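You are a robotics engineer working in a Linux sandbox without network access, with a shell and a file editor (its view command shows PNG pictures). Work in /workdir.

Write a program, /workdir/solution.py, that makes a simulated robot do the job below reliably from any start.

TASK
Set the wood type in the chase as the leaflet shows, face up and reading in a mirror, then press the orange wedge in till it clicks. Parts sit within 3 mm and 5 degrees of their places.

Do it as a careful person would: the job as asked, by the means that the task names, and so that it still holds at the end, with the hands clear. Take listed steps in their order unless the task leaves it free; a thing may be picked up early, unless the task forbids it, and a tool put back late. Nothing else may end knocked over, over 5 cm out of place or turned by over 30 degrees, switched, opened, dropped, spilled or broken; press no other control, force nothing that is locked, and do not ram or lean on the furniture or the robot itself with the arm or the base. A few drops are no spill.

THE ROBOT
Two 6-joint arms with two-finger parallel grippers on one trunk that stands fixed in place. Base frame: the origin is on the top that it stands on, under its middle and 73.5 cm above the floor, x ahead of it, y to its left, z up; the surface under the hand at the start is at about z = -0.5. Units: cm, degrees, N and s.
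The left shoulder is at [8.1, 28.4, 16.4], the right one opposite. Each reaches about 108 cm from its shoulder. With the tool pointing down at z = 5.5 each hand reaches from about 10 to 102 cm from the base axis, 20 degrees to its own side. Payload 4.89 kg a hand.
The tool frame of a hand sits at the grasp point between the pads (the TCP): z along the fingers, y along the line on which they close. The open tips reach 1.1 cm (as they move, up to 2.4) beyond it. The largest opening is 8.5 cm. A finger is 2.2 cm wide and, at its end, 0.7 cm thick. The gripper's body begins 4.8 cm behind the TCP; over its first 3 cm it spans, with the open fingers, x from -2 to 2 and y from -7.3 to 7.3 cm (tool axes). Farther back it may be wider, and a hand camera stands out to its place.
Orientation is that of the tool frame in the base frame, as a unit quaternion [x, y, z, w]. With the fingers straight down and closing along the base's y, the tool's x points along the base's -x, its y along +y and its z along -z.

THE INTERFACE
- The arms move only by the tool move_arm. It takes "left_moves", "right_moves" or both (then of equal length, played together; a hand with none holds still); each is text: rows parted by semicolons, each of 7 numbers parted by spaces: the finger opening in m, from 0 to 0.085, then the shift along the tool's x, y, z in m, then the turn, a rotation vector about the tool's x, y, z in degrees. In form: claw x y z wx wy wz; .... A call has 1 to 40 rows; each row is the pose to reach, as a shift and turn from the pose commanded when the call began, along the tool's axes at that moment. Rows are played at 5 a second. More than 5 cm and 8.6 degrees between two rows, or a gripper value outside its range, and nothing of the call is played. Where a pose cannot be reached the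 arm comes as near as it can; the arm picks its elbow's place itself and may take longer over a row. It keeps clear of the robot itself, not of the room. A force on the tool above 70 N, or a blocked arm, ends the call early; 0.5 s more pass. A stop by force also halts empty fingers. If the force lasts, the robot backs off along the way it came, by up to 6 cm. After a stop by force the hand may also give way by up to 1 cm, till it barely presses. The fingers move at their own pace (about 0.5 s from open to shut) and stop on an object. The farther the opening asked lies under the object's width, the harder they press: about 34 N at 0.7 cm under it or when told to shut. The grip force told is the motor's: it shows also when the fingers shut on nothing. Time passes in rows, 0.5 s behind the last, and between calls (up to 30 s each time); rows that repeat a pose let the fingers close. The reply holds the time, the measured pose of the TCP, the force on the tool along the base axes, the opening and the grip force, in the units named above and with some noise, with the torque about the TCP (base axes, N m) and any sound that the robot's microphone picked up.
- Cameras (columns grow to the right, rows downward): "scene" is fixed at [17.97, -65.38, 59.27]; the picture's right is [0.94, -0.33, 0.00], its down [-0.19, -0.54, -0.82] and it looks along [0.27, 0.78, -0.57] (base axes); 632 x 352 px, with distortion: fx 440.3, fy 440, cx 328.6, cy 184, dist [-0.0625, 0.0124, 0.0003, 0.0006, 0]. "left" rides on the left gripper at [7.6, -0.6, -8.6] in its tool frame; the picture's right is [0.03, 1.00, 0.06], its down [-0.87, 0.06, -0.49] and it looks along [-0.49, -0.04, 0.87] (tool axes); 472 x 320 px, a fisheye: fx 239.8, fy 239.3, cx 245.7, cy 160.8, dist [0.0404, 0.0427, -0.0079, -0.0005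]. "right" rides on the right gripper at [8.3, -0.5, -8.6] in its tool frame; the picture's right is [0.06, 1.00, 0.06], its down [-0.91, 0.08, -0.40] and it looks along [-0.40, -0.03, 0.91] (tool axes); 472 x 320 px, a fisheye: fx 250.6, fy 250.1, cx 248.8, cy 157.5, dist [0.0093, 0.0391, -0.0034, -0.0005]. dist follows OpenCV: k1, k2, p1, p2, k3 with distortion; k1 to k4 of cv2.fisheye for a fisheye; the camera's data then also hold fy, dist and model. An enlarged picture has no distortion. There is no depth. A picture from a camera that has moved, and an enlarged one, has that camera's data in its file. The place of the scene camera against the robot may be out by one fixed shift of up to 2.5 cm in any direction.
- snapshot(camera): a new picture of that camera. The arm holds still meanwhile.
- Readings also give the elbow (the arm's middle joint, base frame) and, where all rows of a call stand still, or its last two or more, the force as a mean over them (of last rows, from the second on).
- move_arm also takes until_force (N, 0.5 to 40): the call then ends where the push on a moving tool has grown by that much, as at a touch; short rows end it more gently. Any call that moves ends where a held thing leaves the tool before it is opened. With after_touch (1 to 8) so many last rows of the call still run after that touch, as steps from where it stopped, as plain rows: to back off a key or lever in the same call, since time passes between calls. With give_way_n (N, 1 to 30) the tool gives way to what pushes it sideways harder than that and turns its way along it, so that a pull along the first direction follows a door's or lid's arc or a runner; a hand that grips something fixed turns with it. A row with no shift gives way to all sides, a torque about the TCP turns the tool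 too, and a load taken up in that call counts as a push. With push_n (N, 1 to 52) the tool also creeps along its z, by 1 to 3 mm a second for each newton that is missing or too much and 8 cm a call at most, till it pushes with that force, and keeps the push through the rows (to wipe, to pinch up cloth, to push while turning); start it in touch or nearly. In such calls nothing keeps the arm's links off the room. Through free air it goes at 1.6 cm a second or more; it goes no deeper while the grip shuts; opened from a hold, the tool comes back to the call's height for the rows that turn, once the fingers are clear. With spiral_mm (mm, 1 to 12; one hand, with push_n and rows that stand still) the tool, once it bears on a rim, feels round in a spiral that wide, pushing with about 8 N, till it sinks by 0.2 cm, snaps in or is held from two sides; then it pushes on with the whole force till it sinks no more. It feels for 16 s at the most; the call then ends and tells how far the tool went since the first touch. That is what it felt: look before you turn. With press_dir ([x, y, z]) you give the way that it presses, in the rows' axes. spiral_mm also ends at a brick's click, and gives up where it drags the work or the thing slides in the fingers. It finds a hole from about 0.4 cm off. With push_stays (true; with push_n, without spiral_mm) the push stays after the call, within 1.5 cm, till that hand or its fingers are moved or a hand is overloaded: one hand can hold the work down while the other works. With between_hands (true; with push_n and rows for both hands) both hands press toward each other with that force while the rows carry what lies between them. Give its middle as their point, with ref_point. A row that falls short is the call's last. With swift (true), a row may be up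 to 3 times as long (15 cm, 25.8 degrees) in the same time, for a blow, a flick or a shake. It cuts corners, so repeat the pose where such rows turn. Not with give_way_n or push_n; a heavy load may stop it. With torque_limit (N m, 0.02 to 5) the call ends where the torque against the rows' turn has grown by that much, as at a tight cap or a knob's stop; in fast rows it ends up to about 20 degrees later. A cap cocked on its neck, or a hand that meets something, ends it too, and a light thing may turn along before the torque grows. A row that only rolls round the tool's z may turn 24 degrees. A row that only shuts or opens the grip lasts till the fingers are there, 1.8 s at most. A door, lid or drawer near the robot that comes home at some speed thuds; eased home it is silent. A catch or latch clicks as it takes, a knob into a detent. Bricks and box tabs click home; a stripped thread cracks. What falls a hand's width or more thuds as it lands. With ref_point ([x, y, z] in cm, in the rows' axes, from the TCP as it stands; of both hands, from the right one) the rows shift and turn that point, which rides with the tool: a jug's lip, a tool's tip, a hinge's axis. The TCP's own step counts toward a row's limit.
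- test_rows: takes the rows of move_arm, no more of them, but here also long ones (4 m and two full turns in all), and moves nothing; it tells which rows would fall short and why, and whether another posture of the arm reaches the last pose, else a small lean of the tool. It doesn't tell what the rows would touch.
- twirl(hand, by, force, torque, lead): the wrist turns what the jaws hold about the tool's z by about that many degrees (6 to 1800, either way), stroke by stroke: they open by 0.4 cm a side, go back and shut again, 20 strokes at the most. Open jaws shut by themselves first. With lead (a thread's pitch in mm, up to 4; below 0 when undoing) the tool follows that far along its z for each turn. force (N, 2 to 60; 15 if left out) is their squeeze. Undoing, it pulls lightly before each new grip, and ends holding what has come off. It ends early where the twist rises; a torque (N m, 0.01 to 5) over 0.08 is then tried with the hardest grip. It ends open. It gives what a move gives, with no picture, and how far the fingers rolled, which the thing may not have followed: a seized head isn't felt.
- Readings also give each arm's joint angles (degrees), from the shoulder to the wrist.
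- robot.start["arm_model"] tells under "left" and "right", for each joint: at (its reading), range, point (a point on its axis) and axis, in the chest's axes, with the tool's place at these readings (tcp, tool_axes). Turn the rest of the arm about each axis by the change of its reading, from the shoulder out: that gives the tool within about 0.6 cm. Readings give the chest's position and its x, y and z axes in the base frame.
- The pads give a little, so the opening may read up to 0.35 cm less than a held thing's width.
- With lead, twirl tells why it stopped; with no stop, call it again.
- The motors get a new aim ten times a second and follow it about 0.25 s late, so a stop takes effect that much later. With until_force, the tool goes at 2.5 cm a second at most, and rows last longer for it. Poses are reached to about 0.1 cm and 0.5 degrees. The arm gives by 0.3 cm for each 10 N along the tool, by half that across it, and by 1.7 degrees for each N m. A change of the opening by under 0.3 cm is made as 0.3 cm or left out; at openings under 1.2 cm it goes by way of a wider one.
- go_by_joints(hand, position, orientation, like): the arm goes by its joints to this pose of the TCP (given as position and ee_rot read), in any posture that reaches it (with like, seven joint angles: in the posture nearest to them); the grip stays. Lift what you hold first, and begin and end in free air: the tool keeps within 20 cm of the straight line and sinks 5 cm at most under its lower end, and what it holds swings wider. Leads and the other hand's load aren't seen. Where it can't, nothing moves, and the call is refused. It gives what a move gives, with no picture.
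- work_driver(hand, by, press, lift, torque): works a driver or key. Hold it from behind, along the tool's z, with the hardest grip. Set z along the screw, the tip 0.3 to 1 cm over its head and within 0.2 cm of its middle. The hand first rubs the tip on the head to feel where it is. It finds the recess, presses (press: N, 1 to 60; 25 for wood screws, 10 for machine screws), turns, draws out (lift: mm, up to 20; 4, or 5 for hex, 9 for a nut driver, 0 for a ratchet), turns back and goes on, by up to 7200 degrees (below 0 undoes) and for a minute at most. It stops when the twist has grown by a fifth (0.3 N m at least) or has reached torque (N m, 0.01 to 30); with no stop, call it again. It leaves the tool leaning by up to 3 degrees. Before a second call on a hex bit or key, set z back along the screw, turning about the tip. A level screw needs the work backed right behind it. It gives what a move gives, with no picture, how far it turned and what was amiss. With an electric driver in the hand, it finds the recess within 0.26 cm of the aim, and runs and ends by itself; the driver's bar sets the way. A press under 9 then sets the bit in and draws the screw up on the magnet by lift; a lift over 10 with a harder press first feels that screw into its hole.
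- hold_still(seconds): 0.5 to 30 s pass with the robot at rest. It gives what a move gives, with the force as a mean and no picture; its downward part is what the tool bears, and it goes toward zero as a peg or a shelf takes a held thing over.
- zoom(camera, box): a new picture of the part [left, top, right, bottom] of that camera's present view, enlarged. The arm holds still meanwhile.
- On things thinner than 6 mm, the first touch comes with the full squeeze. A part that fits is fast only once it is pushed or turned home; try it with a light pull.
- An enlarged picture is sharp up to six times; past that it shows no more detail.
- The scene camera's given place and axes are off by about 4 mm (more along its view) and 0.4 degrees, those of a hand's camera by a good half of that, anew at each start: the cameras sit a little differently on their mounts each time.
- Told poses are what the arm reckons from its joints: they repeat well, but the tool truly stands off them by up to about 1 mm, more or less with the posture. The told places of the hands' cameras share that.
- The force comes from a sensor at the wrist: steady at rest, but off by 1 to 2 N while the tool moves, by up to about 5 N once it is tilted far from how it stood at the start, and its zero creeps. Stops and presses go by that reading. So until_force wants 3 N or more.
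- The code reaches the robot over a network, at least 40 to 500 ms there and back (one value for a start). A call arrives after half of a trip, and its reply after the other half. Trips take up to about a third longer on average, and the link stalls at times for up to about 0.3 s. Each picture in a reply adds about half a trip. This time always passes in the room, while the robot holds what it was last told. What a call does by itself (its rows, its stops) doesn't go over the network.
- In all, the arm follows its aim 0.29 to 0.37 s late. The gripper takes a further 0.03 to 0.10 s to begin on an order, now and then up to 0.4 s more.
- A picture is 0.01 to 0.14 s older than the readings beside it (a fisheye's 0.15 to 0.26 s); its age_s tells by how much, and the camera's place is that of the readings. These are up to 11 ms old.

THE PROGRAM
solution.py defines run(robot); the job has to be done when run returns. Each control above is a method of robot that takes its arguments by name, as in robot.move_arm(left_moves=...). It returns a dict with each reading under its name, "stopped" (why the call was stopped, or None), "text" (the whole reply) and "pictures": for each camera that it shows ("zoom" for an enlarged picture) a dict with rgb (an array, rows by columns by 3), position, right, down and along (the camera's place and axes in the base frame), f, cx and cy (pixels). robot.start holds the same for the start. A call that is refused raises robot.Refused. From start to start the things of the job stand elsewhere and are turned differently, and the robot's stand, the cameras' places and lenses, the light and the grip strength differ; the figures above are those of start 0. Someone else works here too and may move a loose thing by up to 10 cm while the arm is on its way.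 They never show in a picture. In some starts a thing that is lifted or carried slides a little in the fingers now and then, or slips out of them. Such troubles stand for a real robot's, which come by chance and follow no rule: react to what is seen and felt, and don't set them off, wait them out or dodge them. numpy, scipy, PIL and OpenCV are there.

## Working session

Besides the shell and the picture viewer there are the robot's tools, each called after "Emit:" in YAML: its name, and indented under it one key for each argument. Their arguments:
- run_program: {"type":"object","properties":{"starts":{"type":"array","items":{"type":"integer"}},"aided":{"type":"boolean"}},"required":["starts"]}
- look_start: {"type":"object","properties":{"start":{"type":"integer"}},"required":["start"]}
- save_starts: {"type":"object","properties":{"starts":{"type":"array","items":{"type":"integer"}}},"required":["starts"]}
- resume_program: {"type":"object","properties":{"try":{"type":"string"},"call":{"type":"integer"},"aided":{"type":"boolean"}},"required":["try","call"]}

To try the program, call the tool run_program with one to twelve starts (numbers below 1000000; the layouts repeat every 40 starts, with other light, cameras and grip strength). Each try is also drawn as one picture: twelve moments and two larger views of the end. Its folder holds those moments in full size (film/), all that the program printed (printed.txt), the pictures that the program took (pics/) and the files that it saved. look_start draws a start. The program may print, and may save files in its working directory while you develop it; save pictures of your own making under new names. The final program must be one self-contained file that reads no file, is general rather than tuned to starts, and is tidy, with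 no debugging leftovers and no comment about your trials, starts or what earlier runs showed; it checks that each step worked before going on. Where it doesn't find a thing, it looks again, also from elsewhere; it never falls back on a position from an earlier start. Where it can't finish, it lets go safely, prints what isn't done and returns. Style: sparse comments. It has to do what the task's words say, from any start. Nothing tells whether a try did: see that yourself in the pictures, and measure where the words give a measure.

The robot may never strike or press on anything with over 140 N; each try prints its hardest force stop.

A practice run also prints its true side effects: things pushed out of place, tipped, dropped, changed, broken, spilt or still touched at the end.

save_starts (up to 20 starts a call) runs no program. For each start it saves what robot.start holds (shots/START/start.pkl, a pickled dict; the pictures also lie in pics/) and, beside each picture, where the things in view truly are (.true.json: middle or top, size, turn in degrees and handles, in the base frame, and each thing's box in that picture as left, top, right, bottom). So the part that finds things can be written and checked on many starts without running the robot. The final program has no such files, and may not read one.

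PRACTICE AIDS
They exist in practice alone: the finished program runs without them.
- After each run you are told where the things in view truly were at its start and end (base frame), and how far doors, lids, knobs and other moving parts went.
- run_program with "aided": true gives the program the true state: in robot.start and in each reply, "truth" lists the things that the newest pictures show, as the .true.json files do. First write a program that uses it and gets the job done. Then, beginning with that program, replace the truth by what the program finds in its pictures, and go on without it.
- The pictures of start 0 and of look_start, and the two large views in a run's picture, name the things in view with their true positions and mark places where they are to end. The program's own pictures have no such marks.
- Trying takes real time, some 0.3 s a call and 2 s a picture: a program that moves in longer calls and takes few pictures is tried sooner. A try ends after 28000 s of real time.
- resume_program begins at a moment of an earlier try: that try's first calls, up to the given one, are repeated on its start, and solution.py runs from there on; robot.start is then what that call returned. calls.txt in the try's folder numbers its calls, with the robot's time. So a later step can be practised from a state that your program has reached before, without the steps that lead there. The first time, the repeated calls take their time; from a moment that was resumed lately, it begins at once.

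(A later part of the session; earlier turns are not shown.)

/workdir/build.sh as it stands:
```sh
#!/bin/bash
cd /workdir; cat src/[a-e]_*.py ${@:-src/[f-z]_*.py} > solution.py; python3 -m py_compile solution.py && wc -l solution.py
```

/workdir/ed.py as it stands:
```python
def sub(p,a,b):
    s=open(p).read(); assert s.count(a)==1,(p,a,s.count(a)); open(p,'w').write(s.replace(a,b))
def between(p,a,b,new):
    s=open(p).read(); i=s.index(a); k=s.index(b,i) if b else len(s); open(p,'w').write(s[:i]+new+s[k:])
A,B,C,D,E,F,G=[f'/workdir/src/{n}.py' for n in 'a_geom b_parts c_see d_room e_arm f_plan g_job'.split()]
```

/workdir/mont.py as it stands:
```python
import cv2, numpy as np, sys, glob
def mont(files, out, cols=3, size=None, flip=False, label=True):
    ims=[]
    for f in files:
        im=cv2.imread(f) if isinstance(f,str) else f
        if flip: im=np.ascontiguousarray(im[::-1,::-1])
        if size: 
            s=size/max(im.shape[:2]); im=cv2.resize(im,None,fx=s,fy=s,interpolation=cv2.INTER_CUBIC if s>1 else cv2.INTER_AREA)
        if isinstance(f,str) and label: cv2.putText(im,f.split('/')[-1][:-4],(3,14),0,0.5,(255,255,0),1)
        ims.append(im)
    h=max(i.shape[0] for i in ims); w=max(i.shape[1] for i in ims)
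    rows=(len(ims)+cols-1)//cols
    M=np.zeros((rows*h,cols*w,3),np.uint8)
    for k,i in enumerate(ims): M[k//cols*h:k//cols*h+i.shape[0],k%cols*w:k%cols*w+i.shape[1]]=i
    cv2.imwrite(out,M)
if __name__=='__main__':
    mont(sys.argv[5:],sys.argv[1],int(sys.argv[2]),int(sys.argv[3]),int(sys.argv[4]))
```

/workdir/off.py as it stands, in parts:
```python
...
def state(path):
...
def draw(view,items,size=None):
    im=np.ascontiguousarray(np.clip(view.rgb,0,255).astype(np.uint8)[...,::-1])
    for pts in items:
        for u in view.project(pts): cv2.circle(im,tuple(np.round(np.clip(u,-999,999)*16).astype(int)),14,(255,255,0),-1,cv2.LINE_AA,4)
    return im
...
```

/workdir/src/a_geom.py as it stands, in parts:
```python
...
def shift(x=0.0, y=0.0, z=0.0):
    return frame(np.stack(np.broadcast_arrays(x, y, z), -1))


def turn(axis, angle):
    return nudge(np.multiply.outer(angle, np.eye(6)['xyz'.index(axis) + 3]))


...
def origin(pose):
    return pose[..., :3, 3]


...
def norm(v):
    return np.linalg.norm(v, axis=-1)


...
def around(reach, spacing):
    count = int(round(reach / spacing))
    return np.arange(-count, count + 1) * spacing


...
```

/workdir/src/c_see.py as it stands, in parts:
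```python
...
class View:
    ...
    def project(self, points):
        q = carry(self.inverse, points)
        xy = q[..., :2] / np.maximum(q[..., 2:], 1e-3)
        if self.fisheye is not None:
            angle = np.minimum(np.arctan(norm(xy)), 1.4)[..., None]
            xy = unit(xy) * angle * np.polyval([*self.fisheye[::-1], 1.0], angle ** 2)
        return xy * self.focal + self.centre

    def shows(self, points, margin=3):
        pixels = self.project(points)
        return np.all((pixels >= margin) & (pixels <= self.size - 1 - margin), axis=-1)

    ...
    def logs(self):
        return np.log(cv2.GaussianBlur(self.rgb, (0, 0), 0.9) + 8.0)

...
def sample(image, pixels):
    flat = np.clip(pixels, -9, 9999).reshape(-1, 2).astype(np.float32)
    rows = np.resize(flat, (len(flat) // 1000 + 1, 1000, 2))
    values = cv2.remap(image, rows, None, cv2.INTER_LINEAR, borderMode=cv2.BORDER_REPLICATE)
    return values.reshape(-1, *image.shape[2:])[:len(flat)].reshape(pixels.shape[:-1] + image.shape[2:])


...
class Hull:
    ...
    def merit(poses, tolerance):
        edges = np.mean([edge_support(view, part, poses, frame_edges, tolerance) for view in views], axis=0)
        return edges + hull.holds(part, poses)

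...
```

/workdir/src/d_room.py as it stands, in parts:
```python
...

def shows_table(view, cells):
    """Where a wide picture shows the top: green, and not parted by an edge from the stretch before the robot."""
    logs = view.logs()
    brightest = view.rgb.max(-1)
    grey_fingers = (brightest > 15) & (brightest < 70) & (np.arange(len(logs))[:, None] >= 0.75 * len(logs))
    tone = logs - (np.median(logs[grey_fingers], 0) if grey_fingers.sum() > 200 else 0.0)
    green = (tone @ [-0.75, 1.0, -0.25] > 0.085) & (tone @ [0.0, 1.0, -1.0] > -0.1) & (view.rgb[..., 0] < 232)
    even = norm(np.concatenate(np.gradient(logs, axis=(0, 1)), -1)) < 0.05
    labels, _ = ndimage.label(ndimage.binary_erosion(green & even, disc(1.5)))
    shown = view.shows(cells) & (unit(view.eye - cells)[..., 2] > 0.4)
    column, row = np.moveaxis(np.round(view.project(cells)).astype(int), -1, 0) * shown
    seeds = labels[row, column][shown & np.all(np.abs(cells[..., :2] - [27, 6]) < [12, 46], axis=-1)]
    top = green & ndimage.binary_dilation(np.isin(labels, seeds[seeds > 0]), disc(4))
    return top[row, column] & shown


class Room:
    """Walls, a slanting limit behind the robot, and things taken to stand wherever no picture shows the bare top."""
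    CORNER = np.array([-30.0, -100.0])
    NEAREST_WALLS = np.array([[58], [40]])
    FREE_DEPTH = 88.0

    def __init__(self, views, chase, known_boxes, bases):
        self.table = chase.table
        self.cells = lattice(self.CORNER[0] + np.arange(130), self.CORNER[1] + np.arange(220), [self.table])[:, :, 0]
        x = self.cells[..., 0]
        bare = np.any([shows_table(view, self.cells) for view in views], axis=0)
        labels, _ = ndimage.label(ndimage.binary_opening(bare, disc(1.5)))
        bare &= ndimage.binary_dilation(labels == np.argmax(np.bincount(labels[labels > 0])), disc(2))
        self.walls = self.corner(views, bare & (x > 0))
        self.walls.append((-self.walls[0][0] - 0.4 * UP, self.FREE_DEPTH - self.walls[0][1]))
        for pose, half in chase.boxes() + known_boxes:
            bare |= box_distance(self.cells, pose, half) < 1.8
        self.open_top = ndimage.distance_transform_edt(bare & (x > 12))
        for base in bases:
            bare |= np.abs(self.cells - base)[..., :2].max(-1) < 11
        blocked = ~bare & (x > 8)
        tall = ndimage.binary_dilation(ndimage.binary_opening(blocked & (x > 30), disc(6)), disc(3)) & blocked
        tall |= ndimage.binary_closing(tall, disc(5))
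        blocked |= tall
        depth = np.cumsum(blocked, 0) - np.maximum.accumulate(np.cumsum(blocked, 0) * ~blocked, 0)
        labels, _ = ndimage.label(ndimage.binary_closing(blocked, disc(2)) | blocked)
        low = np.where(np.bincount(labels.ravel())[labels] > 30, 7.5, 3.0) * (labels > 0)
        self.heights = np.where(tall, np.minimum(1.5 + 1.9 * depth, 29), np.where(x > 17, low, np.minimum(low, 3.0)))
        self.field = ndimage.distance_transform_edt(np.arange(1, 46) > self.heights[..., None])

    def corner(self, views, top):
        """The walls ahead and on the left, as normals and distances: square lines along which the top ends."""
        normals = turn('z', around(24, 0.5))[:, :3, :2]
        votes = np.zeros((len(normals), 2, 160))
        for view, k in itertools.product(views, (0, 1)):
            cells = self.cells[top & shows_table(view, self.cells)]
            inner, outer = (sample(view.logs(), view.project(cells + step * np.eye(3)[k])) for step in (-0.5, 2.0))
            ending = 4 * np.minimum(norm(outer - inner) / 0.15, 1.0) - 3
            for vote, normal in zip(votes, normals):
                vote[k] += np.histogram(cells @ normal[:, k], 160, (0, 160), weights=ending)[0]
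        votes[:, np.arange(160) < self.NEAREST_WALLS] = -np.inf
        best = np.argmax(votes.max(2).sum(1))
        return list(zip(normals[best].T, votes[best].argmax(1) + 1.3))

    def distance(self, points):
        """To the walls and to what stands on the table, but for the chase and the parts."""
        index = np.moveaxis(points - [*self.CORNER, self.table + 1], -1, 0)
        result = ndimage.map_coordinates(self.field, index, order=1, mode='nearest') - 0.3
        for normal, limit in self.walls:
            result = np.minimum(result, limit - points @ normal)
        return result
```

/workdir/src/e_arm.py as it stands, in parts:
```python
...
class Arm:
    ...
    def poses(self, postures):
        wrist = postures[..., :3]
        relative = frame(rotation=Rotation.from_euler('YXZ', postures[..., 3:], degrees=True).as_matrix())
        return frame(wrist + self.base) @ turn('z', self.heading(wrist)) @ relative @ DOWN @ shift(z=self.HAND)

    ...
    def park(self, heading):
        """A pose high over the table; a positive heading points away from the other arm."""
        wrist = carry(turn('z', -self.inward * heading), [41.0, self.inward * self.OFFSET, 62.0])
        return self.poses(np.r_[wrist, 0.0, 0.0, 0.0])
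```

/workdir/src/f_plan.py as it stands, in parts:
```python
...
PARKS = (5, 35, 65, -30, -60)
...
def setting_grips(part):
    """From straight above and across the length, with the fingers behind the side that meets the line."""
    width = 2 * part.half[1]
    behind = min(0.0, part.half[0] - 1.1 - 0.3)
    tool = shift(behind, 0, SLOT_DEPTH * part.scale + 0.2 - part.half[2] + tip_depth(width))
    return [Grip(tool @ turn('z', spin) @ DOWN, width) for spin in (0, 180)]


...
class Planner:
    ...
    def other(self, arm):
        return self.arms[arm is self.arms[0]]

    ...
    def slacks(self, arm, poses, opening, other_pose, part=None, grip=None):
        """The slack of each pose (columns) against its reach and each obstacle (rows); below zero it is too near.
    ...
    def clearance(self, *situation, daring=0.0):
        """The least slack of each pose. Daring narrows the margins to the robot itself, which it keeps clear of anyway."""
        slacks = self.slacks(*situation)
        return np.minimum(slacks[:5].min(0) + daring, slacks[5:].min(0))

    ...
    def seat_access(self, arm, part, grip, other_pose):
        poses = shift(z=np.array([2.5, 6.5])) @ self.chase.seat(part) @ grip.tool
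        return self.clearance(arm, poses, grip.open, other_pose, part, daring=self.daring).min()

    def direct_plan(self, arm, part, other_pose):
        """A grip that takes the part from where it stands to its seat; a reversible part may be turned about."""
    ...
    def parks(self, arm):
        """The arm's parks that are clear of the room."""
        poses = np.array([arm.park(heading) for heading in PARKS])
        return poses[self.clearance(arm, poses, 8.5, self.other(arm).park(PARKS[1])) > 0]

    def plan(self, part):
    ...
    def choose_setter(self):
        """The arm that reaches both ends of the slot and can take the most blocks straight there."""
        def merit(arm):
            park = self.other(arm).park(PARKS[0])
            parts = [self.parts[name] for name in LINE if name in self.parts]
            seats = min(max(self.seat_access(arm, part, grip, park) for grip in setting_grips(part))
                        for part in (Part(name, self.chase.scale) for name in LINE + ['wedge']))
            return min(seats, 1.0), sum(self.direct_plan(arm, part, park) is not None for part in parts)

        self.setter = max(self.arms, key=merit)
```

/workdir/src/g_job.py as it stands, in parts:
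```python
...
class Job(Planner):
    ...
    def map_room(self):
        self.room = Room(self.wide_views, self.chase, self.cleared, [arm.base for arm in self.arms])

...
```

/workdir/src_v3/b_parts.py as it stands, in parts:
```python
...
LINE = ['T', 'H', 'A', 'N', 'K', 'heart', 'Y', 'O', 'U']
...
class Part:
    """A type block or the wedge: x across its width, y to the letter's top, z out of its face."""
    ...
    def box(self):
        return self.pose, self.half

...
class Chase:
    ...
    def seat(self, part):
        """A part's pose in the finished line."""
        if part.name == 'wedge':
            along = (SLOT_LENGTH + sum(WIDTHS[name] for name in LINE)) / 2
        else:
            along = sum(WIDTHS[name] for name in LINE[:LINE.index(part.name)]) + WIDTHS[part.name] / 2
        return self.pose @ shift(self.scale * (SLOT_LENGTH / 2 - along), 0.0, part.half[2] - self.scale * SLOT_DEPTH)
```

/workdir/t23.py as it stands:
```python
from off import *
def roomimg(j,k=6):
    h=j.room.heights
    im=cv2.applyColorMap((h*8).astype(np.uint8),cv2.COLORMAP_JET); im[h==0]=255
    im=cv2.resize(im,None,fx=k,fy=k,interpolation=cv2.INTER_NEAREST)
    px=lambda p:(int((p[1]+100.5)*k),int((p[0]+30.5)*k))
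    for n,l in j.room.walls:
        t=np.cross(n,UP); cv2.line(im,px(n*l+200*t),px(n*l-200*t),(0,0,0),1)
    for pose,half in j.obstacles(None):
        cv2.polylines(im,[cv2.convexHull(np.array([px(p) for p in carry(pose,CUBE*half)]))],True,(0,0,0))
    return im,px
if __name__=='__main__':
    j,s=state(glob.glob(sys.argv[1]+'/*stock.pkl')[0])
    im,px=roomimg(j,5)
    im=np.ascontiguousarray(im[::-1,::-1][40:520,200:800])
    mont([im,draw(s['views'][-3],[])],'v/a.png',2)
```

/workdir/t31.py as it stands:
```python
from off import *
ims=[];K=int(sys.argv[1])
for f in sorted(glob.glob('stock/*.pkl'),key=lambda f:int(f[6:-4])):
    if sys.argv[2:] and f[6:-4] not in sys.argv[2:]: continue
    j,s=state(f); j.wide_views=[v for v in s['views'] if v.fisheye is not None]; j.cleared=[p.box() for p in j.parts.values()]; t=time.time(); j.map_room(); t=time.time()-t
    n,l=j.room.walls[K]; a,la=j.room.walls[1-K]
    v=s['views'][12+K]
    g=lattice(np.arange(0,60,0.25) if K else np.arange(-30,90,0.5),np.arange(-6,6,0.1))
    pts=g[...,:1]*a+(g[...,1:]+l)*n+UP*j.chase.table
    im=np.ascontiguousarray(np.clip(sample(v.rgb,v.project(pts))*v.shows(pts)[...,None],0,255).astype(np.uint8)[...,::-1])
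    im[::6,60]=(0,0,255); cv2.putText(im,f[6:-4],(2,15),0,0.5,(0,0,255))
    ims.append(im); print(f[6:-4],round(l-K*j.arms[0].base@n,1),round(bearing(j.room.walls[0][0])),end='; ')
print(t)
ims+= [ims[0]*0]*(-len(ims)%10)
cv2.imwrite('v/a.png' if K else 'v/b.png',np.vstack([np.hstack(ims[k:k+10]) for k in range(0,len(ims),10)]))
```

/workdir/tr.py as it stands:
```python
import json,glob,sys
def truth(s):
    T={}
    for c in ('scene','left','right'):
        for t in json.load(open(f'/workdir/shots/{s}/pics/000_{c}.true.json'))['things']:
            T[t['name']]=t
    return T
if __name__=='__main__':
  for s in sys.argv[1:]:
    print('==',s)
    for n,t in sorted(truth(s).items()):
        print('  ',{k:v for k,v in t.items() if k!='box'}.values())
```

View /workdir/v/a.png

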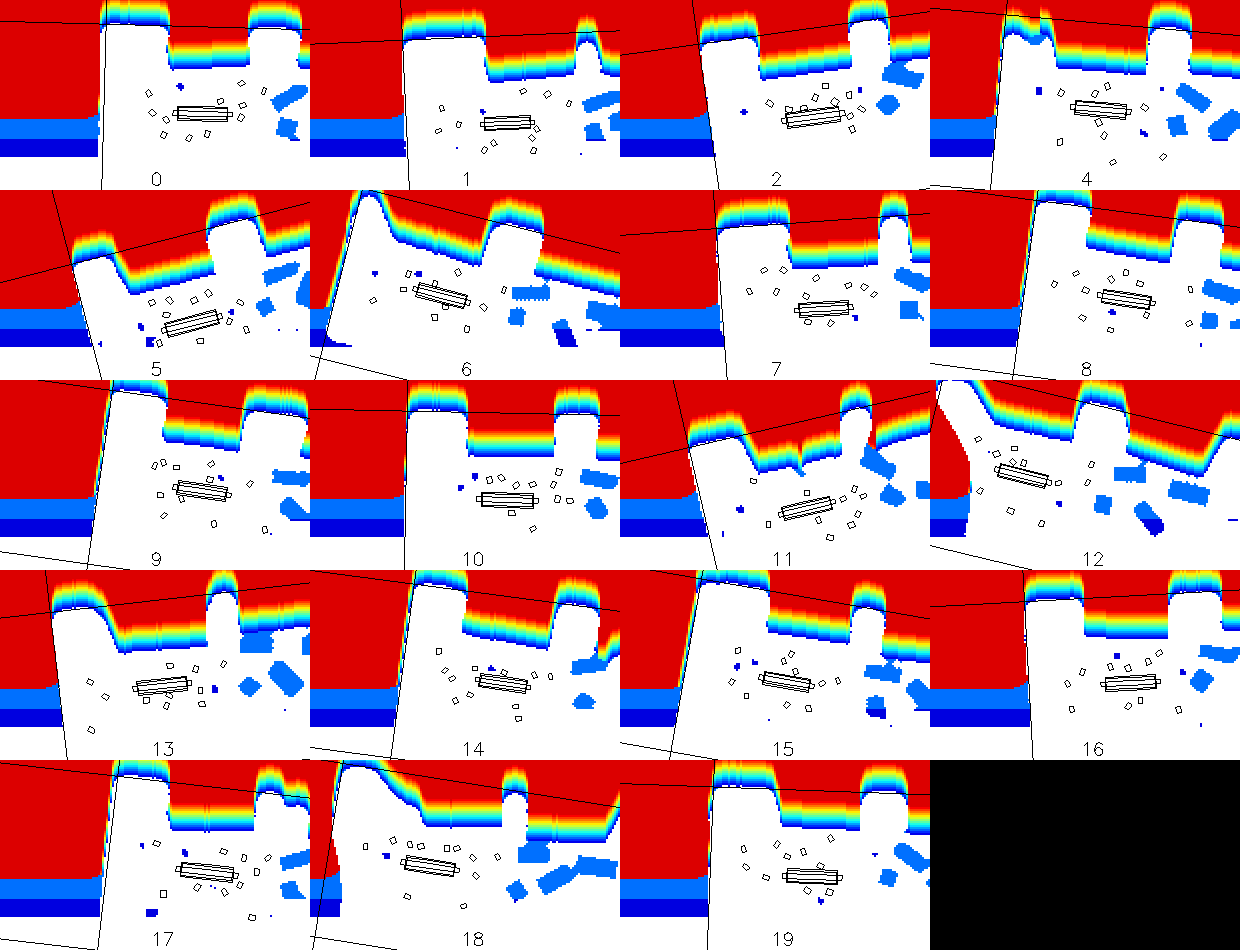

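```bash
cd /workdir && python3 - <<'E'
from ed import *
between(D,'    def corner','    def distance','')
sub(D,'''class Room:''','''def find_walls(sights):
    """The walls ahead and on the left, as normals and distances: square lines along which the top ends.

    Each sight is a picture and the points of the top that it shows.
    """
    def change(view, inner, outer):
        return norm(np.subtract(*sample(view.logs(), view.project(np.array([inner, outer])))))

    normals = turn('z', around(24, 0.5))[:, :3, :2]
    votes = np.where(np.arange(160) < NEAREST_WALLS, -np.inf, np.zeros((len(normals), 1, 1)))
    for (view, top), k in itertools.product(sights, (0, 1)):
        ending = 4 * np.minimum(change(view, top - 0.5 * np.eye(3)[k], top + 2 * np.eye(3)[k]) / 0.15, 1.0) - 3
        votes[:, k] += [np.histogram(top @ normal[:, k], 160, (0, 160), weights=ending)[0] for normal in normals]
    best = np.argmax(votes.max(2).sum(1))
    for normal, rough in zip(normals[best].T, votes[best].argmax(1)):
        limits, sharpness = rough + 1.5 + around(2.0, 0.2), 0.0
        for view, top in sights:
            foot = top[np.abs(top @ normal - rough) < 1]
            points = foot[:, None] + (limits - (foot @ normal)[:, None])[..., None] * normal
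            sharpness += change(view, points - 0.4 * normal, points + 0.4 * normal).sum(0)
        yield normal, limits[np.argmax(sharpness)] - 0.5


class Room:''')
sub(D,"    NEAREST_WALLS = np.array([[58], [40]])\n    FREE_DEPTH = 88.0\n","")
sub(D,"def shows_table","NEAREST_WALLS = np.array([[58], [40]])\nFREE_DEPTH = 88.0\n\n\ndef shows_table")
sub(D,"self.FREE_DEPTH","FREE_DEPTH")
sub(D,"        bare = np.any([shows_table(view, self.cells) for view in views], axis=0)\n","        shown = [shows_table(view, self.cells) for view in views]\n        bare = np.any(shown, axis=0)\n")
sub(D,"self.corner(views, bare & (x > 0))","list(find_walls([(view, self.cells[top & bare & (x > 0)]) for view, top in zip(views, shown)]))")
E
python3 t31.py 1; cat > t29.py <<'E'
from off import *
for n in sys.argv[1:]:
  j,s=state(f'stock/{n}.pkl'); j.wide_views=[v for v in s['views'] if v.fisheye is not None]; j.cleared=[p.box() for p in j.parts.values()]; j.map_room()
  p=Part('wedge',j.chase.scale); print(n,origin(j.chase.seat(p)))
  for arm in j.arms:
    o=j.other(arm)
    for h in (5,) if arm.side=='left' else (5,20,35,-30,-60):
        print(' ',arm.side,h,j.clearance(o,o.park(h)[None],8.5,arm.park(35)),[j.slacks(arm,shift(z=np.array([2.5,6.5]))@j.chase.seat(p)@g.tool,g.open,o.park(h),p)[[0,1,4,6]].min(1) for g in setting_grips(p)])
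E
python3 t29.py 5 11
```

```text
0 12.8 -2; 1 14.5 2; 2 15.0 8; 4 31.0 -5; 5 14.8 14; 6 54.8 -14; 7 11.1 4; 8 19.2 -7; 9 17.6 -8; 10 15.1 -1; 11 18.2 13; 12 74.6 -14; 13 29.7 6; 14 21.6 -7; 15 34.6 -10; 16 12.8 3; 17 12.6 -6; 18 59.0 -9; 19 18.2 -2; 0.3137400150299072
5 [17.59 18.73  1.12]
  left 5 [6.5] [array([ 2.59,  3.41, 32.01, -7.37]), array([ 2.59,  6.86, 28.19, -7.37])]
  right 5 [4.1] [array([24.54, 37.69, -4.11,  6.45]), array([24.54, 36.58, -1.97,  6.45])]
  right 20 [0.2] [array([24.54, 37.69, -7.86,  6.45]), array([24.54, 36.58, -4.77,  6.45])]
  right 35 [-1.93] [array([24.54, 37.69, -9.48,  6.45]), array([24.54, 36.58, -5.08,  6.45])]
  right -30 [6.5] [array([24.54, 37.69,  3.43,  6.45]), array([24.54, 36.58,  6.68,  6.45])]
  right -60 [3.8] [array([24.54, 37.69,  5.34,  6.45]), array([24.54, 36.58,  5.34,  6.45])]
11 [20.61 20.49  1.37]
  left 5 [6.5] [array([ 2.75,  4.36, 34.56, -1.09]), array([ 2.75,  6.29, 30.79, -1.09])]
  right 5 [6.5] [array([24.6 , 38.13, -0.71,  4.61]), array([24.6 , 37.38, -0.29,  4.61])]
  right 20 [4.02] [array([24.6 , 38.13, -4.62,  4.61]), array([24.6 , 37.38, -2.98,  4.61])]
  right 35 [0.73] [array([24.6 , 38.13, -8.11,  4.61]), array([24.6 , 37.38, -5.06,  4.61])]
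  right -30 [6.5] [array([24.6 , 38.13,  5.35,  4.61]), array([24.6 , 37.38,  8.2 ,  4.61])]
  right -60 [3.8] [array([24.6 , 38.13,  5.28,  4.61]), array([24.6 , 37.38,  5.28,  4.61])]
```

View /workdir/v/a.png

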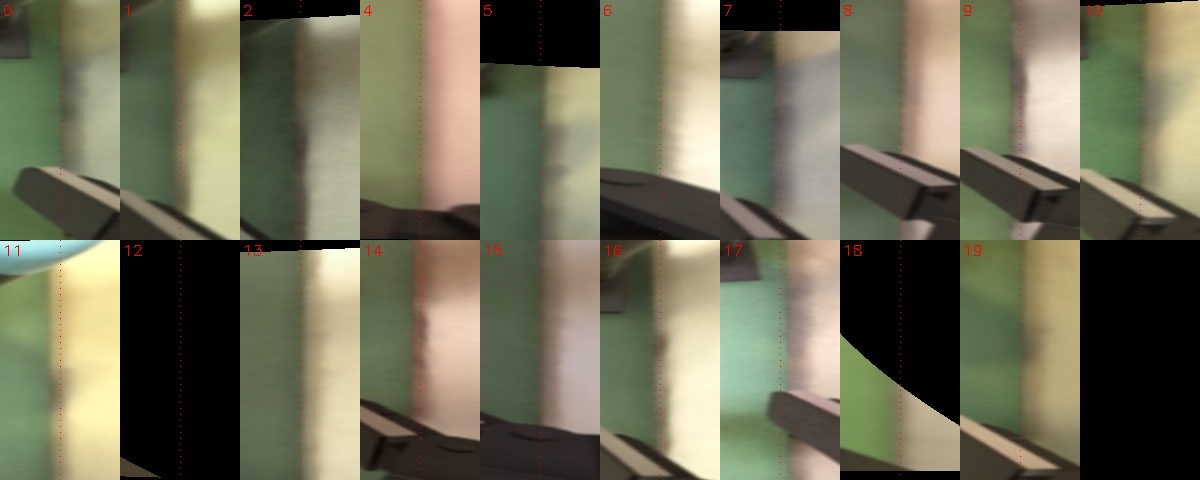

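```bash
cd /workdir && python3 - <<'E'
from ed import *
sub(D,"limits[np.argmax(sharpness)] - 0.5","limits[np.argmax(sharpness)] - WALL_MARGIN")
sub(D,"FREE_DEPTH = 88.0\n","WALL_MARGIN, FREE_DEPTH = 1.5, 87.0\n")
between(F,'''        def merit(arm):
            park =''','        self.setter = max','''        def merit(arm):
            parks = self.parks(self.other(arm))
            seats = min(max(self.seat_access(arm, part, grip, park) for grip in setting_grips(part) for park in parks)
                        for part in (Part(name, self.chase.scale) for name in LINE + ['wedge']))
            parts = [self.parts[name] for name in LINE if name in self.parts]
            return min(seats, 2.5), sum(self.direct_plan(arm, part, parks[0]) is not None for part in parts)

''')
sub(F,'''        return poses[self.clearance(arm, poses, 8.5, self.other(arm).park(PARKS[1])) > 0]
''','''        slack = self.clearance(arm, poses, 8.5, self.other(arm).park(PARKS[1]))
        return poses[slack >= min(0.0, slack.max())]
''')
E
./build.sh
```

```text
1727 solution.py
```

Emit:
run_program:
  starts: [18,11,5,20,21,22,23,24]

```text
start 18: the program ran to its end; ended at 614 s after 349 calls; force stops 0; side effects: none; picture: runs/024_start18/film.png
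truly, at the start (base frame, cm): letter t type block middle [14.1, 27.8, 1.1], turned -165.0 degrees; letter h type block middle [42.9, 31.2, 1.1], turned -158.0 degrees; letter a type block middle [43.8, 49.1, 1.1], turned 9.0 degrees; letter n type block middle [18.9, 55.7, 1.1], turned 163.0 degrees; letter k type block middle [29.2, 21.1, 1.1], turned 138.0 degrees; heart type block middle [46.6, 62.8, 1.1], turned 115.0 degrees; letter y type block middle [42.6, 36.0, 1.1], turned -91.0 degrees; letter o type block middle [38.1, 23.1, 1.1], turned 132.0 degrees; letter u type block middle [44.6, 54.5, 1.1], turned -85.0 degrees; lock wedge middle [38.9, 65.1, 0.7], turned -62.0 degrees; yellow ribbon spool middle [39.6, -1.8, 3.6], turned -92.0 degrees; blue ribbon spool middle [39.4, -6.9, 3.5], turned 88.0 degrees; letter l type block middle [38.5, 10.4, 1.2], turned -60.0 degrees; dispenser cheek middle [23.9, 2.4, 3.6], turned 33.0 degrees; red ribbon spool middle [39.2, -12.5, 3.2], turned -87.0 degrees; spool rest middle [39.4, -7.3, 0.8], turned -92.0 degrees
truly, at the end (base frame, cm): letter t type block middle [32.3, 34.5, 1.9], turned -99.0 degrees; letter h type block middle [32.7, 36.6, 1.9], turned 81.0 degrees; letter a type block middle [33.0, 38.8, 1.9], turned -99.0 degrees; letter n type block middle [33.3, 41.1, 1.9], turned -99.0 degrees; letter k type block middle [33.6, 43.2, 1.9], turned -99.0 degrees; heart type block middle [34.0, 45.7, 1.9], turned -99.0 degrees; letter y type block middle [34.4, 48.0, 1.9], turned -99.0 degrees; letter o type block middle [34.7, 50.2, 1.9], turned -99.0 degrees; letter u type block middle [35.0, 52.4, 1.9], turned -98.0 degrees; lock wedge middle [35.3, 54.4, 1.8], turned -98.0 degrees
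The line is set and the wedge has clicked in.

start 11: the program ran to its end; ended at 1970 s after 843 calls; force stops 0; side effects: none; picture: runs/024_start11/film.png
truly, at the start (base frame, cm): letter t type block middle [14.9, 30.3, 0.6], turned 89.0 degrees; letter h type block middle [16.9, 5.4, 0.6], turned 107.0 degrees; letter a type block middle [27.6, -6.8, 0.6], turned 29.0 degrees; letter n type block middle [20.1, -14.3, 0.6], turned -115.0 degrees; letter k type block middle [30.7, 11.1, 0.6], turned -2.0 degrees; heart type block middle [14.5, -11.1, 0.6], turned 20.0 degrees; letter y type block middle [36.5, 37.9, 0.6], turned -5.0 degrees; letter o type block middle [8.4, -0.5, 0.6], turned 168.0 degrees; letter u type block middle [29.1, -17.0, 0.6], turned -158.0 degrees; lock wedge middle [40.4, 13.9, 0.3], turned 135.0 degrees; type leaflet middle [54.2, 16.8, 12.9], turned -77.0 degrees; yellow ribbon spool middle [47.1, -19.1, 2.7], turned 62.0 degrees; blue ribbon spool middle [44.4, -24.2, 3.1], turned 62.0 degrees; letter e type block middle [22.6, 44.2, 0.5], turned 162.0 degrees; letter l type block middle [32.7, -12.8, 0.6], turned -110.0 degrees; spool rest middle [44.2, -24.5, 0.3], turned -118.0 degrees
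truly, at the end (base frame, cm): letter t type block middle [14.9, 30.3, 0.6], turned 89.0 degrees; letter h type block middle [16.9, 5.4, 0.6], turned 107.0 degrees; letter a type block middle [27.6, -6.8, 0.6], turned 29.0 degrees; letter n type block middle [20.1, -14.3, 0.6], turned -115.0 degrees; letter k type block middle [30.7, 11.1, 0.6], turned -2.0 degrees; heart type block middle [14.5, -11.1, 0.6], turned 20.0 degrees; letter y type block middle [36.5, 37.9, 0.6], turned -5.0 degrees; letter o type block middle [8.4, -0.5, 0.6], turned 168.0 degrees; letter u type block middle [29.1, -17.0, 0.6], turned -158.0 degrees; lock wedge middle [40.4, 13.9, 0.3], turned 135.0 degrees
Not done: the wedge block was not found. Not set: T, H, A, N, K, heart, Y, O, U, wedge.

start 5: the program ran to its end; ended at 669 s after 367 calls; force stops 0; side effects: none; picture: runs/024_start5/film.png
truly, at the start (base frame, cm): letter t type block middle [17.0, -18.8, 0.3], turned 107.0 degrees; letter h type block middle [21.4, -10.2, 0.3], turned -109.0 degrees; letter a type block middle [31.0, 28.6, 0.3], turned 27.0 degrees; letter n type block middle [12.2, 4.5, 0.3], turned -170.0 degrees; letter k type block middle [10.6, 24.8, 0.3], turned -70.0 degrees; heart type block middle [32.1, 7.8, 0.3], turned -149.0 degrees; letter y type block middle [31.7, 19.6, 0.3], turned 132.0 degrees; letter o type block middle [35.3, 0.3, 0.3], turned -53.0 degrees; letter u type block middle [24.9, 21.3, 0.3], turned -15.0 degrees; lock wedge middle [26.2, -10.7, -0.1], turned 140.0 degrees; type leaflet middle [49.0, 20.4, 12.8], turned -75.0 degrees; letter e type block middle [18.9, 33.7, 0.0], turned 142.0 degrees; letter l type block middle [30.7,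 -15.7, 0.2], turned -26.0 degrees; yellow ribbon spool middle [43.2, -29.3, 2.5], turned -67.0 degrees; dispenser cheek middle [30.9, -26.4, 2.6], turned 29.0 degrees; blue ribbon spool middle [45.4, -34.5, 2.7], turned -68.0 degrees
truly, at the end (base frame, cm): letter t type block middle [22.9, -1.5, 1.2], turned -75.0 degrees; letter h type block middle [22.3, 0.6, 1.2], turned -75.0 degrees; letter a type block middle [21.8, 2.9, 1.2], turned -75.0 degrees; letter n type block middle [21.2, 5.2, 1.2], turned 105.0 degrees; letter k type block middle [20.6, 7.4, 1.2], turned -75.0 degrees; heart type block middle [19.9, 9.9, 1.2], turned -75.0 degrees; letter y type block middle [19.2, 12.3, 1.2], turned -75.0 degrees; letter o type block middle [18.7, 14.6, 1.2], turned 105.0 degrees; letter u type block middle [18.1, 16.9, 1.2], turned -75.0 degrees; lock wedge middle [17.6, 18.8, 1.1], turned 105.0 degrees
The line is set and the wedge has clicked in.

start 20: the program ran to its end; ended at 628 s after 342 calls; force stops 0; side effects: none; picture: runs/024_start20/film.png
truly, at the start (base frame, cm): letter t type block middle [27.9, -11.5, 0.3], turned 2.0 degrees; letter h type block middle [45.2, -14.9, 0.3], turned 116.0 degrees; letter a type block middle [38.9, 28.2, 0.3], turned 173.0 degrees; letter n type block middle [29.7, 27.2, 0.3], turned -166.0 degrees; letter k type block middle [41.8, 9.1, 0.3], turned 119.0 degrees; heart type block middle [14.8, 11.6, 0.3], turned -169.0 degrees; letter y type block middle [15.8, 2.5, 0.3], turned -171.0 degrees; letter o type block middle [21.8, 26.9, 0.3], turned -51.0 degrees; letter u type block middle [38.5, -2.9, 0.3], turned -13.0 degrees; lock wedge middle [24.5, 0.4, 0.0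], turned -109.0 degrees; letter l type block middle [41.7, -20.4, 0.4], turned -91.0 degrees; yellow ribbon spool middle [48.5, -31.0, 2.9], turned 91.0 degrees; type leaflet middle [58.5, 12.3, 12.1], turned -84.0 degrees; blue ribbon spool middle [48.8, -37.0, 2.9], turned 72.0 degrees; spool rest middle [48.8, -37.4, 0.1], turned -87.0 degrees; dispenser cheek middle [34.7, -35.9, 2.7], turned 8.0 degrees
truly, at the end (base frame, cm): letter t type block middle [30.3, -1.3, 1.1], turned -82.0 degrees; letter h type block middle [30.1, 0.7, 1.1], turned -82.0 degrees; letter a type block middle [29.7, 2.7, 1.1], turned -82.0 degrees; letter n type block middle [29.4, 4.9, 1.1], turned -82.0 degrees; letter k type block middle [29.1, 6.9, 1.1], turned -82.0 degrees; heart type block middle [28.8, 9.1, 1.1], turned -82.0 degrees; letter y type block middle [28.4, 11.4, 1.1], turned -82.0 degrees; letter o type block middle [28.2, 13.5, 1.1], turned 98.0 degrees; letter u type block middle [27.9, 15.5, 1.1], turned -82.0 degrees; lock wedge middle [27.6, 17.3, 1.1], turned 98.0 degrees
The line is set and the wedge has clicked in.

start 21: the program ran to its end; ended at 678 s after 391 calls; force stops 0; side effects: none; picture: runs/024_start21/film.png
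truly, at the start (base frame, cm): letter t type block middle [20.1, 4.9, 1.0], turned 66.0 degrees; letter h type block middle [41.2, 13.8, 1.0], turned 120.0 degrees; letter a type block middle [8.5, 7.4, 1.0], turned 39.0 degrees; letter n type block middle [28.7, -8.6, 1.0], turned 39.0 degrees; letter k type block middle [17.6, 30.1, 1.0], turned -180.0 degrees; heart type block middle [34.4, -3.2, 1.0], turned -85.0 degrees; letter y type block middle [24.9, 37.6, 1.0], turned -6.0 degrees; letter o type block middle [30.8, 32.5, 1.0], turned 104.0 degrees; letter u type block middle [44.5, -5.0, 1.0], turned -134.0 degrees; lock wedge middle [32.4, 22.5, 0.6], turned 157.0 degrees; letter e type block middle [32.1, 45.0, 0.9], turned -31.0 degrees; type leaflet middle [57.0, 16.6, 13.4], turned -83.0 degrees; letter l type block middle [35.9, -11.4, 1.2], turned -16.0 degrees
truly, at the end (base frame, cm): letter t type block middle [26.6, -0.5, 1.8], turned -86.0 degrees; letter h type block middle [26.4, 1.7, 1.8], turned -86.0 degrees; letter a type block middle [26.3, 4.0, 1.8], turned -86.0 degrees; letter n type block middle [26.1, 6.3, 1.8], turned -86.0 degrees; letter k type block middle [26.0, 8.6, 1.8], turned -86.0 degrees; heart type block middle [25.8, 11.1, 1.8], turned -86.0 degrees; letter y type block middle [25.6, 13.5, 1.8], turned -86.0 degrees; letter o type block middle [25.4, 15.8, 1.8], turned -86.0 degrees; letter u type block middle [25.3, 18.1, 1.8], turned -86.0 degrees; lock wedge middle [25.2, 20.1, 1.8], turned 94.0 degrees
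The line is set and the wedge has clicked in.

start 22: the program ran to its end; ended at 649 s after 363 calls; force stops 0; side effects: none; picture: runs/024_start22/film.png
truly, at the start (base frame, cm): letter t type block middle [30.8, -8.4, 1.0], turned -171.0 degrees; letter h type block middle [36.0, 25.2, 1.0], turned -1.0 degrees; letter a type block middle [24.3, 9.3, 1.0], turned -167.0 degrees; letter n type block middle [27.3, 35.0, 1.0], turned 159.0 degrees; letter k type block middle [36.2, 7.5, 1.0], turned -124.0 degrees; heart type block middle [48.1, 26.2, 1.0], turned -44.0 degrees; letter y type block middle [37.4, -9.8, 1.0], turned 66.0 degrees; letter o type block middle [47.1, 10.1, 1.0], turned 56.0 degrees; letter u type block middle [20.5, -14.2, 1.0], turned 70.0 degrees; lock wedge middle [37.9, 44.8, 0.6], turned 170.0 degrees; yellow ribbon spool middle [40.7, -28.7, 3.0], turned 70.0 degrees; type leaflet middle [61.8, 7.0, 13.2], turned -94.0 degrees; blue ribbon spool middle [38.7, -34.0, 3.1], turned -110.0 degrees; letter l type block middle [35.8, -15.2, 0.7], turned -118.0 degrees; spool rest middle [38.6, -34.4, 0.6], turned -110.0 degrees; red ribbon spool middle [36.7, -39.6, 3.4], turned 70.0 degrees
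truly, at the end (base frame, cm): letter t type block middle [29.2, -1.2, 1.9], turned -94.0 degrees; letter h type block middle [29.4, 1.0, 1.9], turned 86.0 degrees; letter a type block middle [29.6, 3.4, 1.9], turned -94.0 degrees; letter n type block middle [29.8, 5.8, 1.9], turned -94.0 degrees; letter k type block middle [29.9, 8.2, 1.9], turned -94.0 degrees; heart type block middle [30.1, 10.7, 1.9], turned -94.0 degrees; letter y type block middle [30.3, 13.3, 1.9], turned -94.0 degrees; letter o type block middle [30.5, 15.7, 1.9], turned -94.0 degrees; letter u type block middle [30.6, 18.0, 1.9], turned -94.0 degrees; lock wedge middle [30.8, 20.1, 1.8], turned -94.0 degrees
The line is set and the wedge has clicked in.

start 23: the program ran to its end; ended at 663 s after 347 calls; force stops 0; side effects: none; picture: runs/024_start23/film.png
truly, at the start (base frame, cm): letter t type block middle [23.6, -16.1, 0.6], turned 13.0 degrees; letter h type block middle [15.2, 23.7, 0.6], turned -86.0 degrees; letter a type block middle [36.2, -2.0, 0.6], turned 132.0 degrees; letter n type block middle [45.4, -13.9, 0.6], turned -49.0 degrees; letter k type block middle [42.1, -6.4, 0.6], turned -158.0 degrees; heart type block middle [32.4, 5.1, 0.6], turned 47.0 degrees; letter y type block middle [14.6, 3.8, 0.6], turned 20.0 degrees; letter o type block middle [46.0, -2.2, 0.6], turned -166.0 degrees; letter u type block middle [41.7, 6.0, 0.6], turned 123.0 degrees; lock wedge middle [10.4, 22.0, 0.2], turned -176.0 degrees; type leaflet middle [57.5, 13.1, 13.6], turned -78.0 degrees; yellow ribbon spool middle [41.9, -33.8, 3.0], turned -44.0 degrees; blue ribbon spool middle [46.2, -37.9, 3.1], turned 136.0 degrees; red ribbon spool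 middle [50.8, -42.3, 3.2], turned 136.0 degrees; letter l type block middle [36.8, -20.4, 0.5], turned -34.0 degrees; spool rest middle [46.5, -38.2, 0.3], turned -44.0 degrees
truly, at the end (base frame, cm): letter t type block middle [28.3, -3.2, 1.4], turned -78.0 degrees; letter h type block middle [27.9, -1.1, 1.4], turned 102.0 degrees; letter a type block middle [27.4, 1.1, 1.4], turned -78.0 degrees; letter n type block middle [27.0, 3.4, 1.4], turned 102.0 degrees; letter k type block middle [26.5, 5.6, 1.4], turned -78.0 degrees; heart type block middle [26.0, 8.0, 1.4], turned -78.0 degrees; letter y type block middle [25.5, 10.4, 1.4], turned -78.0 degrees; letter o type block middle [25.0, 12.6, 1.4], turned 102.0 degrees; letter u type block middle [24.6, 14.8, 1.4], turned -78.0 degrees; lock wedge middle [24.2, 16.8, 1.4], turned -78.0 degrees
The line is set and the wedge has clicked in.

start 24: the program ran to its end; ended at 665 s after 355 calls; force stops 0; side effects: none; picture: runs/024_start24/film.png
truly, at the start (base frame, cm): letter t type block middle [38.7, 5.7, 0.2], turned -125.0 degrees; letter h type block middle [26.3, 21.8, 0.2], turned 9.0 degrees; letter a type block middle [13.5, 25.8, 0.2], turned 25.0 degrees; letter n type block middle [42.2, -24.7, 0.2], turned -20.0 degrees; letter k type block middle [37.3, -3.7, 0.2], turned 136.0 degrees; heart type block middle [13.0, -12.0, 0.2], turned -113.0 degrees; letter y type block middle [54.7, 23.6, 0.2], turned 20.0 degrees; letter o type block middle [31.3, -15.6, 0.2], turned -54.0 degrees; letter u type block middle [40.0, -14.0, 0.2], turned 48.0 degrees; lock wedge middle [17.1, -25.0, -0.1], turned -137.0 degrees; type leaflet middle [61.1, -3.2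, 13.1], turned -96.0 degrees; letter e type block middle [45.3, 33.3, 0.3], turned -37.0 degrees; letter l type block middle [33.2, -20.7, 0.6], turned -78.0 degrees; yellow ribbon spool middle [38.9, -39.3, 2.3], turned 44.0 degrees
truly, at the end (base frame, cm): letter t type block middle [29.5, -7.8, 1.0], turned -98.0 degrees; letter h type block middle [29.8, -5.7, 1.0], turned 82.0 degrees; letter a type block middle [30.1, -3.5, 1.0], turned -98.0 degrees; letter n type block middle [30.4, -1.2, 1.0], turned 82.0 degrees; letter k type block middle [30.6, 1.0, 1.0], turned -98.0 degrees; heart type block middle [31.0, 3.4, 1.0], turned -98.0 degrees; letter y type block middle [31.3, 5.8, 1.0], turned -98.0 degrees; letter o type block middle [31.6, 8.1, 1.0], turned 82.0 degrees; letter u type block middle [31.9, 10.3, 1.0], turned -98.0 degrees; lock wedge middle [32.1, 12.2, 1.0], turned -98.0 degrees
The line is set and the wedge has clicked in.
```

```bash
cd /workdir && python3 lg.py 024 | cut -c1-1200; for d in runs/024*; do n=${d##*start}; cp $d/*stock.pkl stock/$n.pkl; done
```

```text
024_start5 right 6 0.94|ex wedge 0.99|N:rR15|FINAL [] -0.15..-0.02 press 52.5
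024_start11 right 6 0.93|ex wedge 0.12|ex wedge 0.12|ex wedge 0.5|search wedge|NOROUTE left [6.8, 21.05, 15.96] [-12.72, 25.83, 11.39]|circle 2/3|ex wedge 0.27|ex wedge 0.23|ex wedge 0.18|ex wedge 0.21|ex wedge 0.18|ex wedge 0.17|ex wedge 0.19|ex wedge 0.26|ex wedge 0.2|ex wedge 0.21|ex wedge 0.17|ex wedge 0.23|ex wedge 0.54|ex wedge 0.16|ex wedge 0.3|ex wedge 0.33|ex wedge 0.16|ex wedge 0.16|ex wedge 0.19|ex wedge 0.15|ex wedge 0.18|ex wedge 0.17|ex wedge 0.22|ex wedge 0.27|ex wedge 0.18|ex wedge 0.32|ex wedge 0.13|ex wedge 0.48|ex wedge 0.28|ex wedge 0.26|ex wedge 0.19|ex wedge 0.23|ex wedge 0.28|v|v|v|v|v|v|v|v|v|v|v|v|NOROUTE right [2.62, 12.89, 18.18] [-17.97, 15.89, 19.18]|circle 2/3 press []
024_start18 left 6 1.0|ex wedge 0.99|T:lR28|N:lR15|FINAL [] -0.14..-0.02 press 9.8
024_start20 right 6 0.9|ex wedge 0.99|FINAL [] -0.12..-0.03 press 13.3
024_start21 left 6 1.0|ex wedge 0.93|A:lR15|K:lR40|Y:lR15|FINAL [] -0.15..-0.03 press 43.5
024_start22 left 6 0.83|ex wedge 0.94|A down [[-0.72, -0.02, 0.84]|N:lR15|N down [[-0.68, -0.01, 0.84]|O down [[-0.67, 0.02, 0.93]|FINAL [] -0.21..-0.05 press 28.3
024_start23 right 6 0.89|ex wedge 0.99|T down [[-0.7, 0.03, 0.86]|A down [[-0.66, 0.01, 0.87]|FINAL [] -0.14..-0.01 press 22.1
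024_start24 right 6 0.85|ex wedge 0.97|Y:rR15|FINAL [] -0.12..-0.0 press 43.4
```

```bash
cd /workdir && head -14 runs/024_start11/log.txt | cut -c1-300; cat > t35.py <<'E'
from t23 import *
j,s=state(f'stock/{sys.argv[1]}.pkl'); W=[v for v in s['views'] if v.fisheye is not None]
im,px=roomimg(j,4); ims=[np.ascontiguousarray(im[::-1,::-1][80:400,180:652])]
for v in W:
    m=shows_table(v,j.room.cells); ims.append(draw(v,[j.room.cells[::2,::2][m[::2,::2]]]))
mont(ims,'v/a.png',3)
E
python3 t35.py 11
```

```text
chase left 0.64 1.0 [22.72, 10.9, 1.29] 0.98
arrow -63.24
seen {'T': (0.89, 14.7, 30.2), 'Y': (0.85, 36.2, 37.8), 'H': (0.84, 16.7, 5.3), 'U': (0.94, 28.9, -17.2), 'N': (0.91, 20.0, -14.5), 'A': (0.86, 27.4, -7.0), 'L': (0.81, 32.6, -13.0), 'heart': (0.95, 14.4, -11.3), 'K': (0.89, 30.5, 10.9), 'O': (0.87, 8.3, -0.6)}
touch 0.27 [0.3, 0.0, 0.8] vision 0.19
arrow 361.69
calibrated right 6 0.93 [22.81, 10.87, 1.25] -76.82 0.9799 table -0.52 [-0.01, 0.09, -0.01, -0.02, 0.04, 0.18] 2 [-0.07, -0.1, -0.27, -0.31, 0.29, -0.66]
seen {'T': (0.86, 14.7, 30.1), 'Y': (0.84, 36.3, 38.1), 'H': (0.83, 17.1, 5.2), 'N': (0.92, 20.1, -14.4), 'U': (0.91, 29.0, -17.1), 'A': (0.88, 27.5, -6.9), 'heart': (0.94, 14.4, -11.2), 'O': (0.88, 8.4, -0.5), 'K': (0.88, 30.6, 11.0), 'L': (0.81, 32.7, -12.9)}
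wedge lumps [[41.31, 12.87, 0.23], [26.81, -1.63, 0.73], [21.81, 43.37, 0.73]]
 circle right [41.31, 12.87, 0.23] 21.0 4 4
 examine wedge [41.31, 12.87, 0.23] 0.12 0.58 [44.43, 12.63, 3.55] 0.23 up [-0.4, 0.91, -0.05]
 circle right [26.81, -1.63, 0.73] 21.0 4 4
 examine wedge [26.81, -1.63, 0.73] 0.12 0.6 [24.96, -3.96, 4.1] 0.69 up [-0.27, 0.1, -0.96]
 circle right [21.81, 43.37, 0.73] 21.0 3 3
 examine wedge [21.81, 43.37, 0.73] 0.5 0.9 [22.5, 44.16, 0.89] 0.44 up [-1.0, 0.09, 0.01]
```

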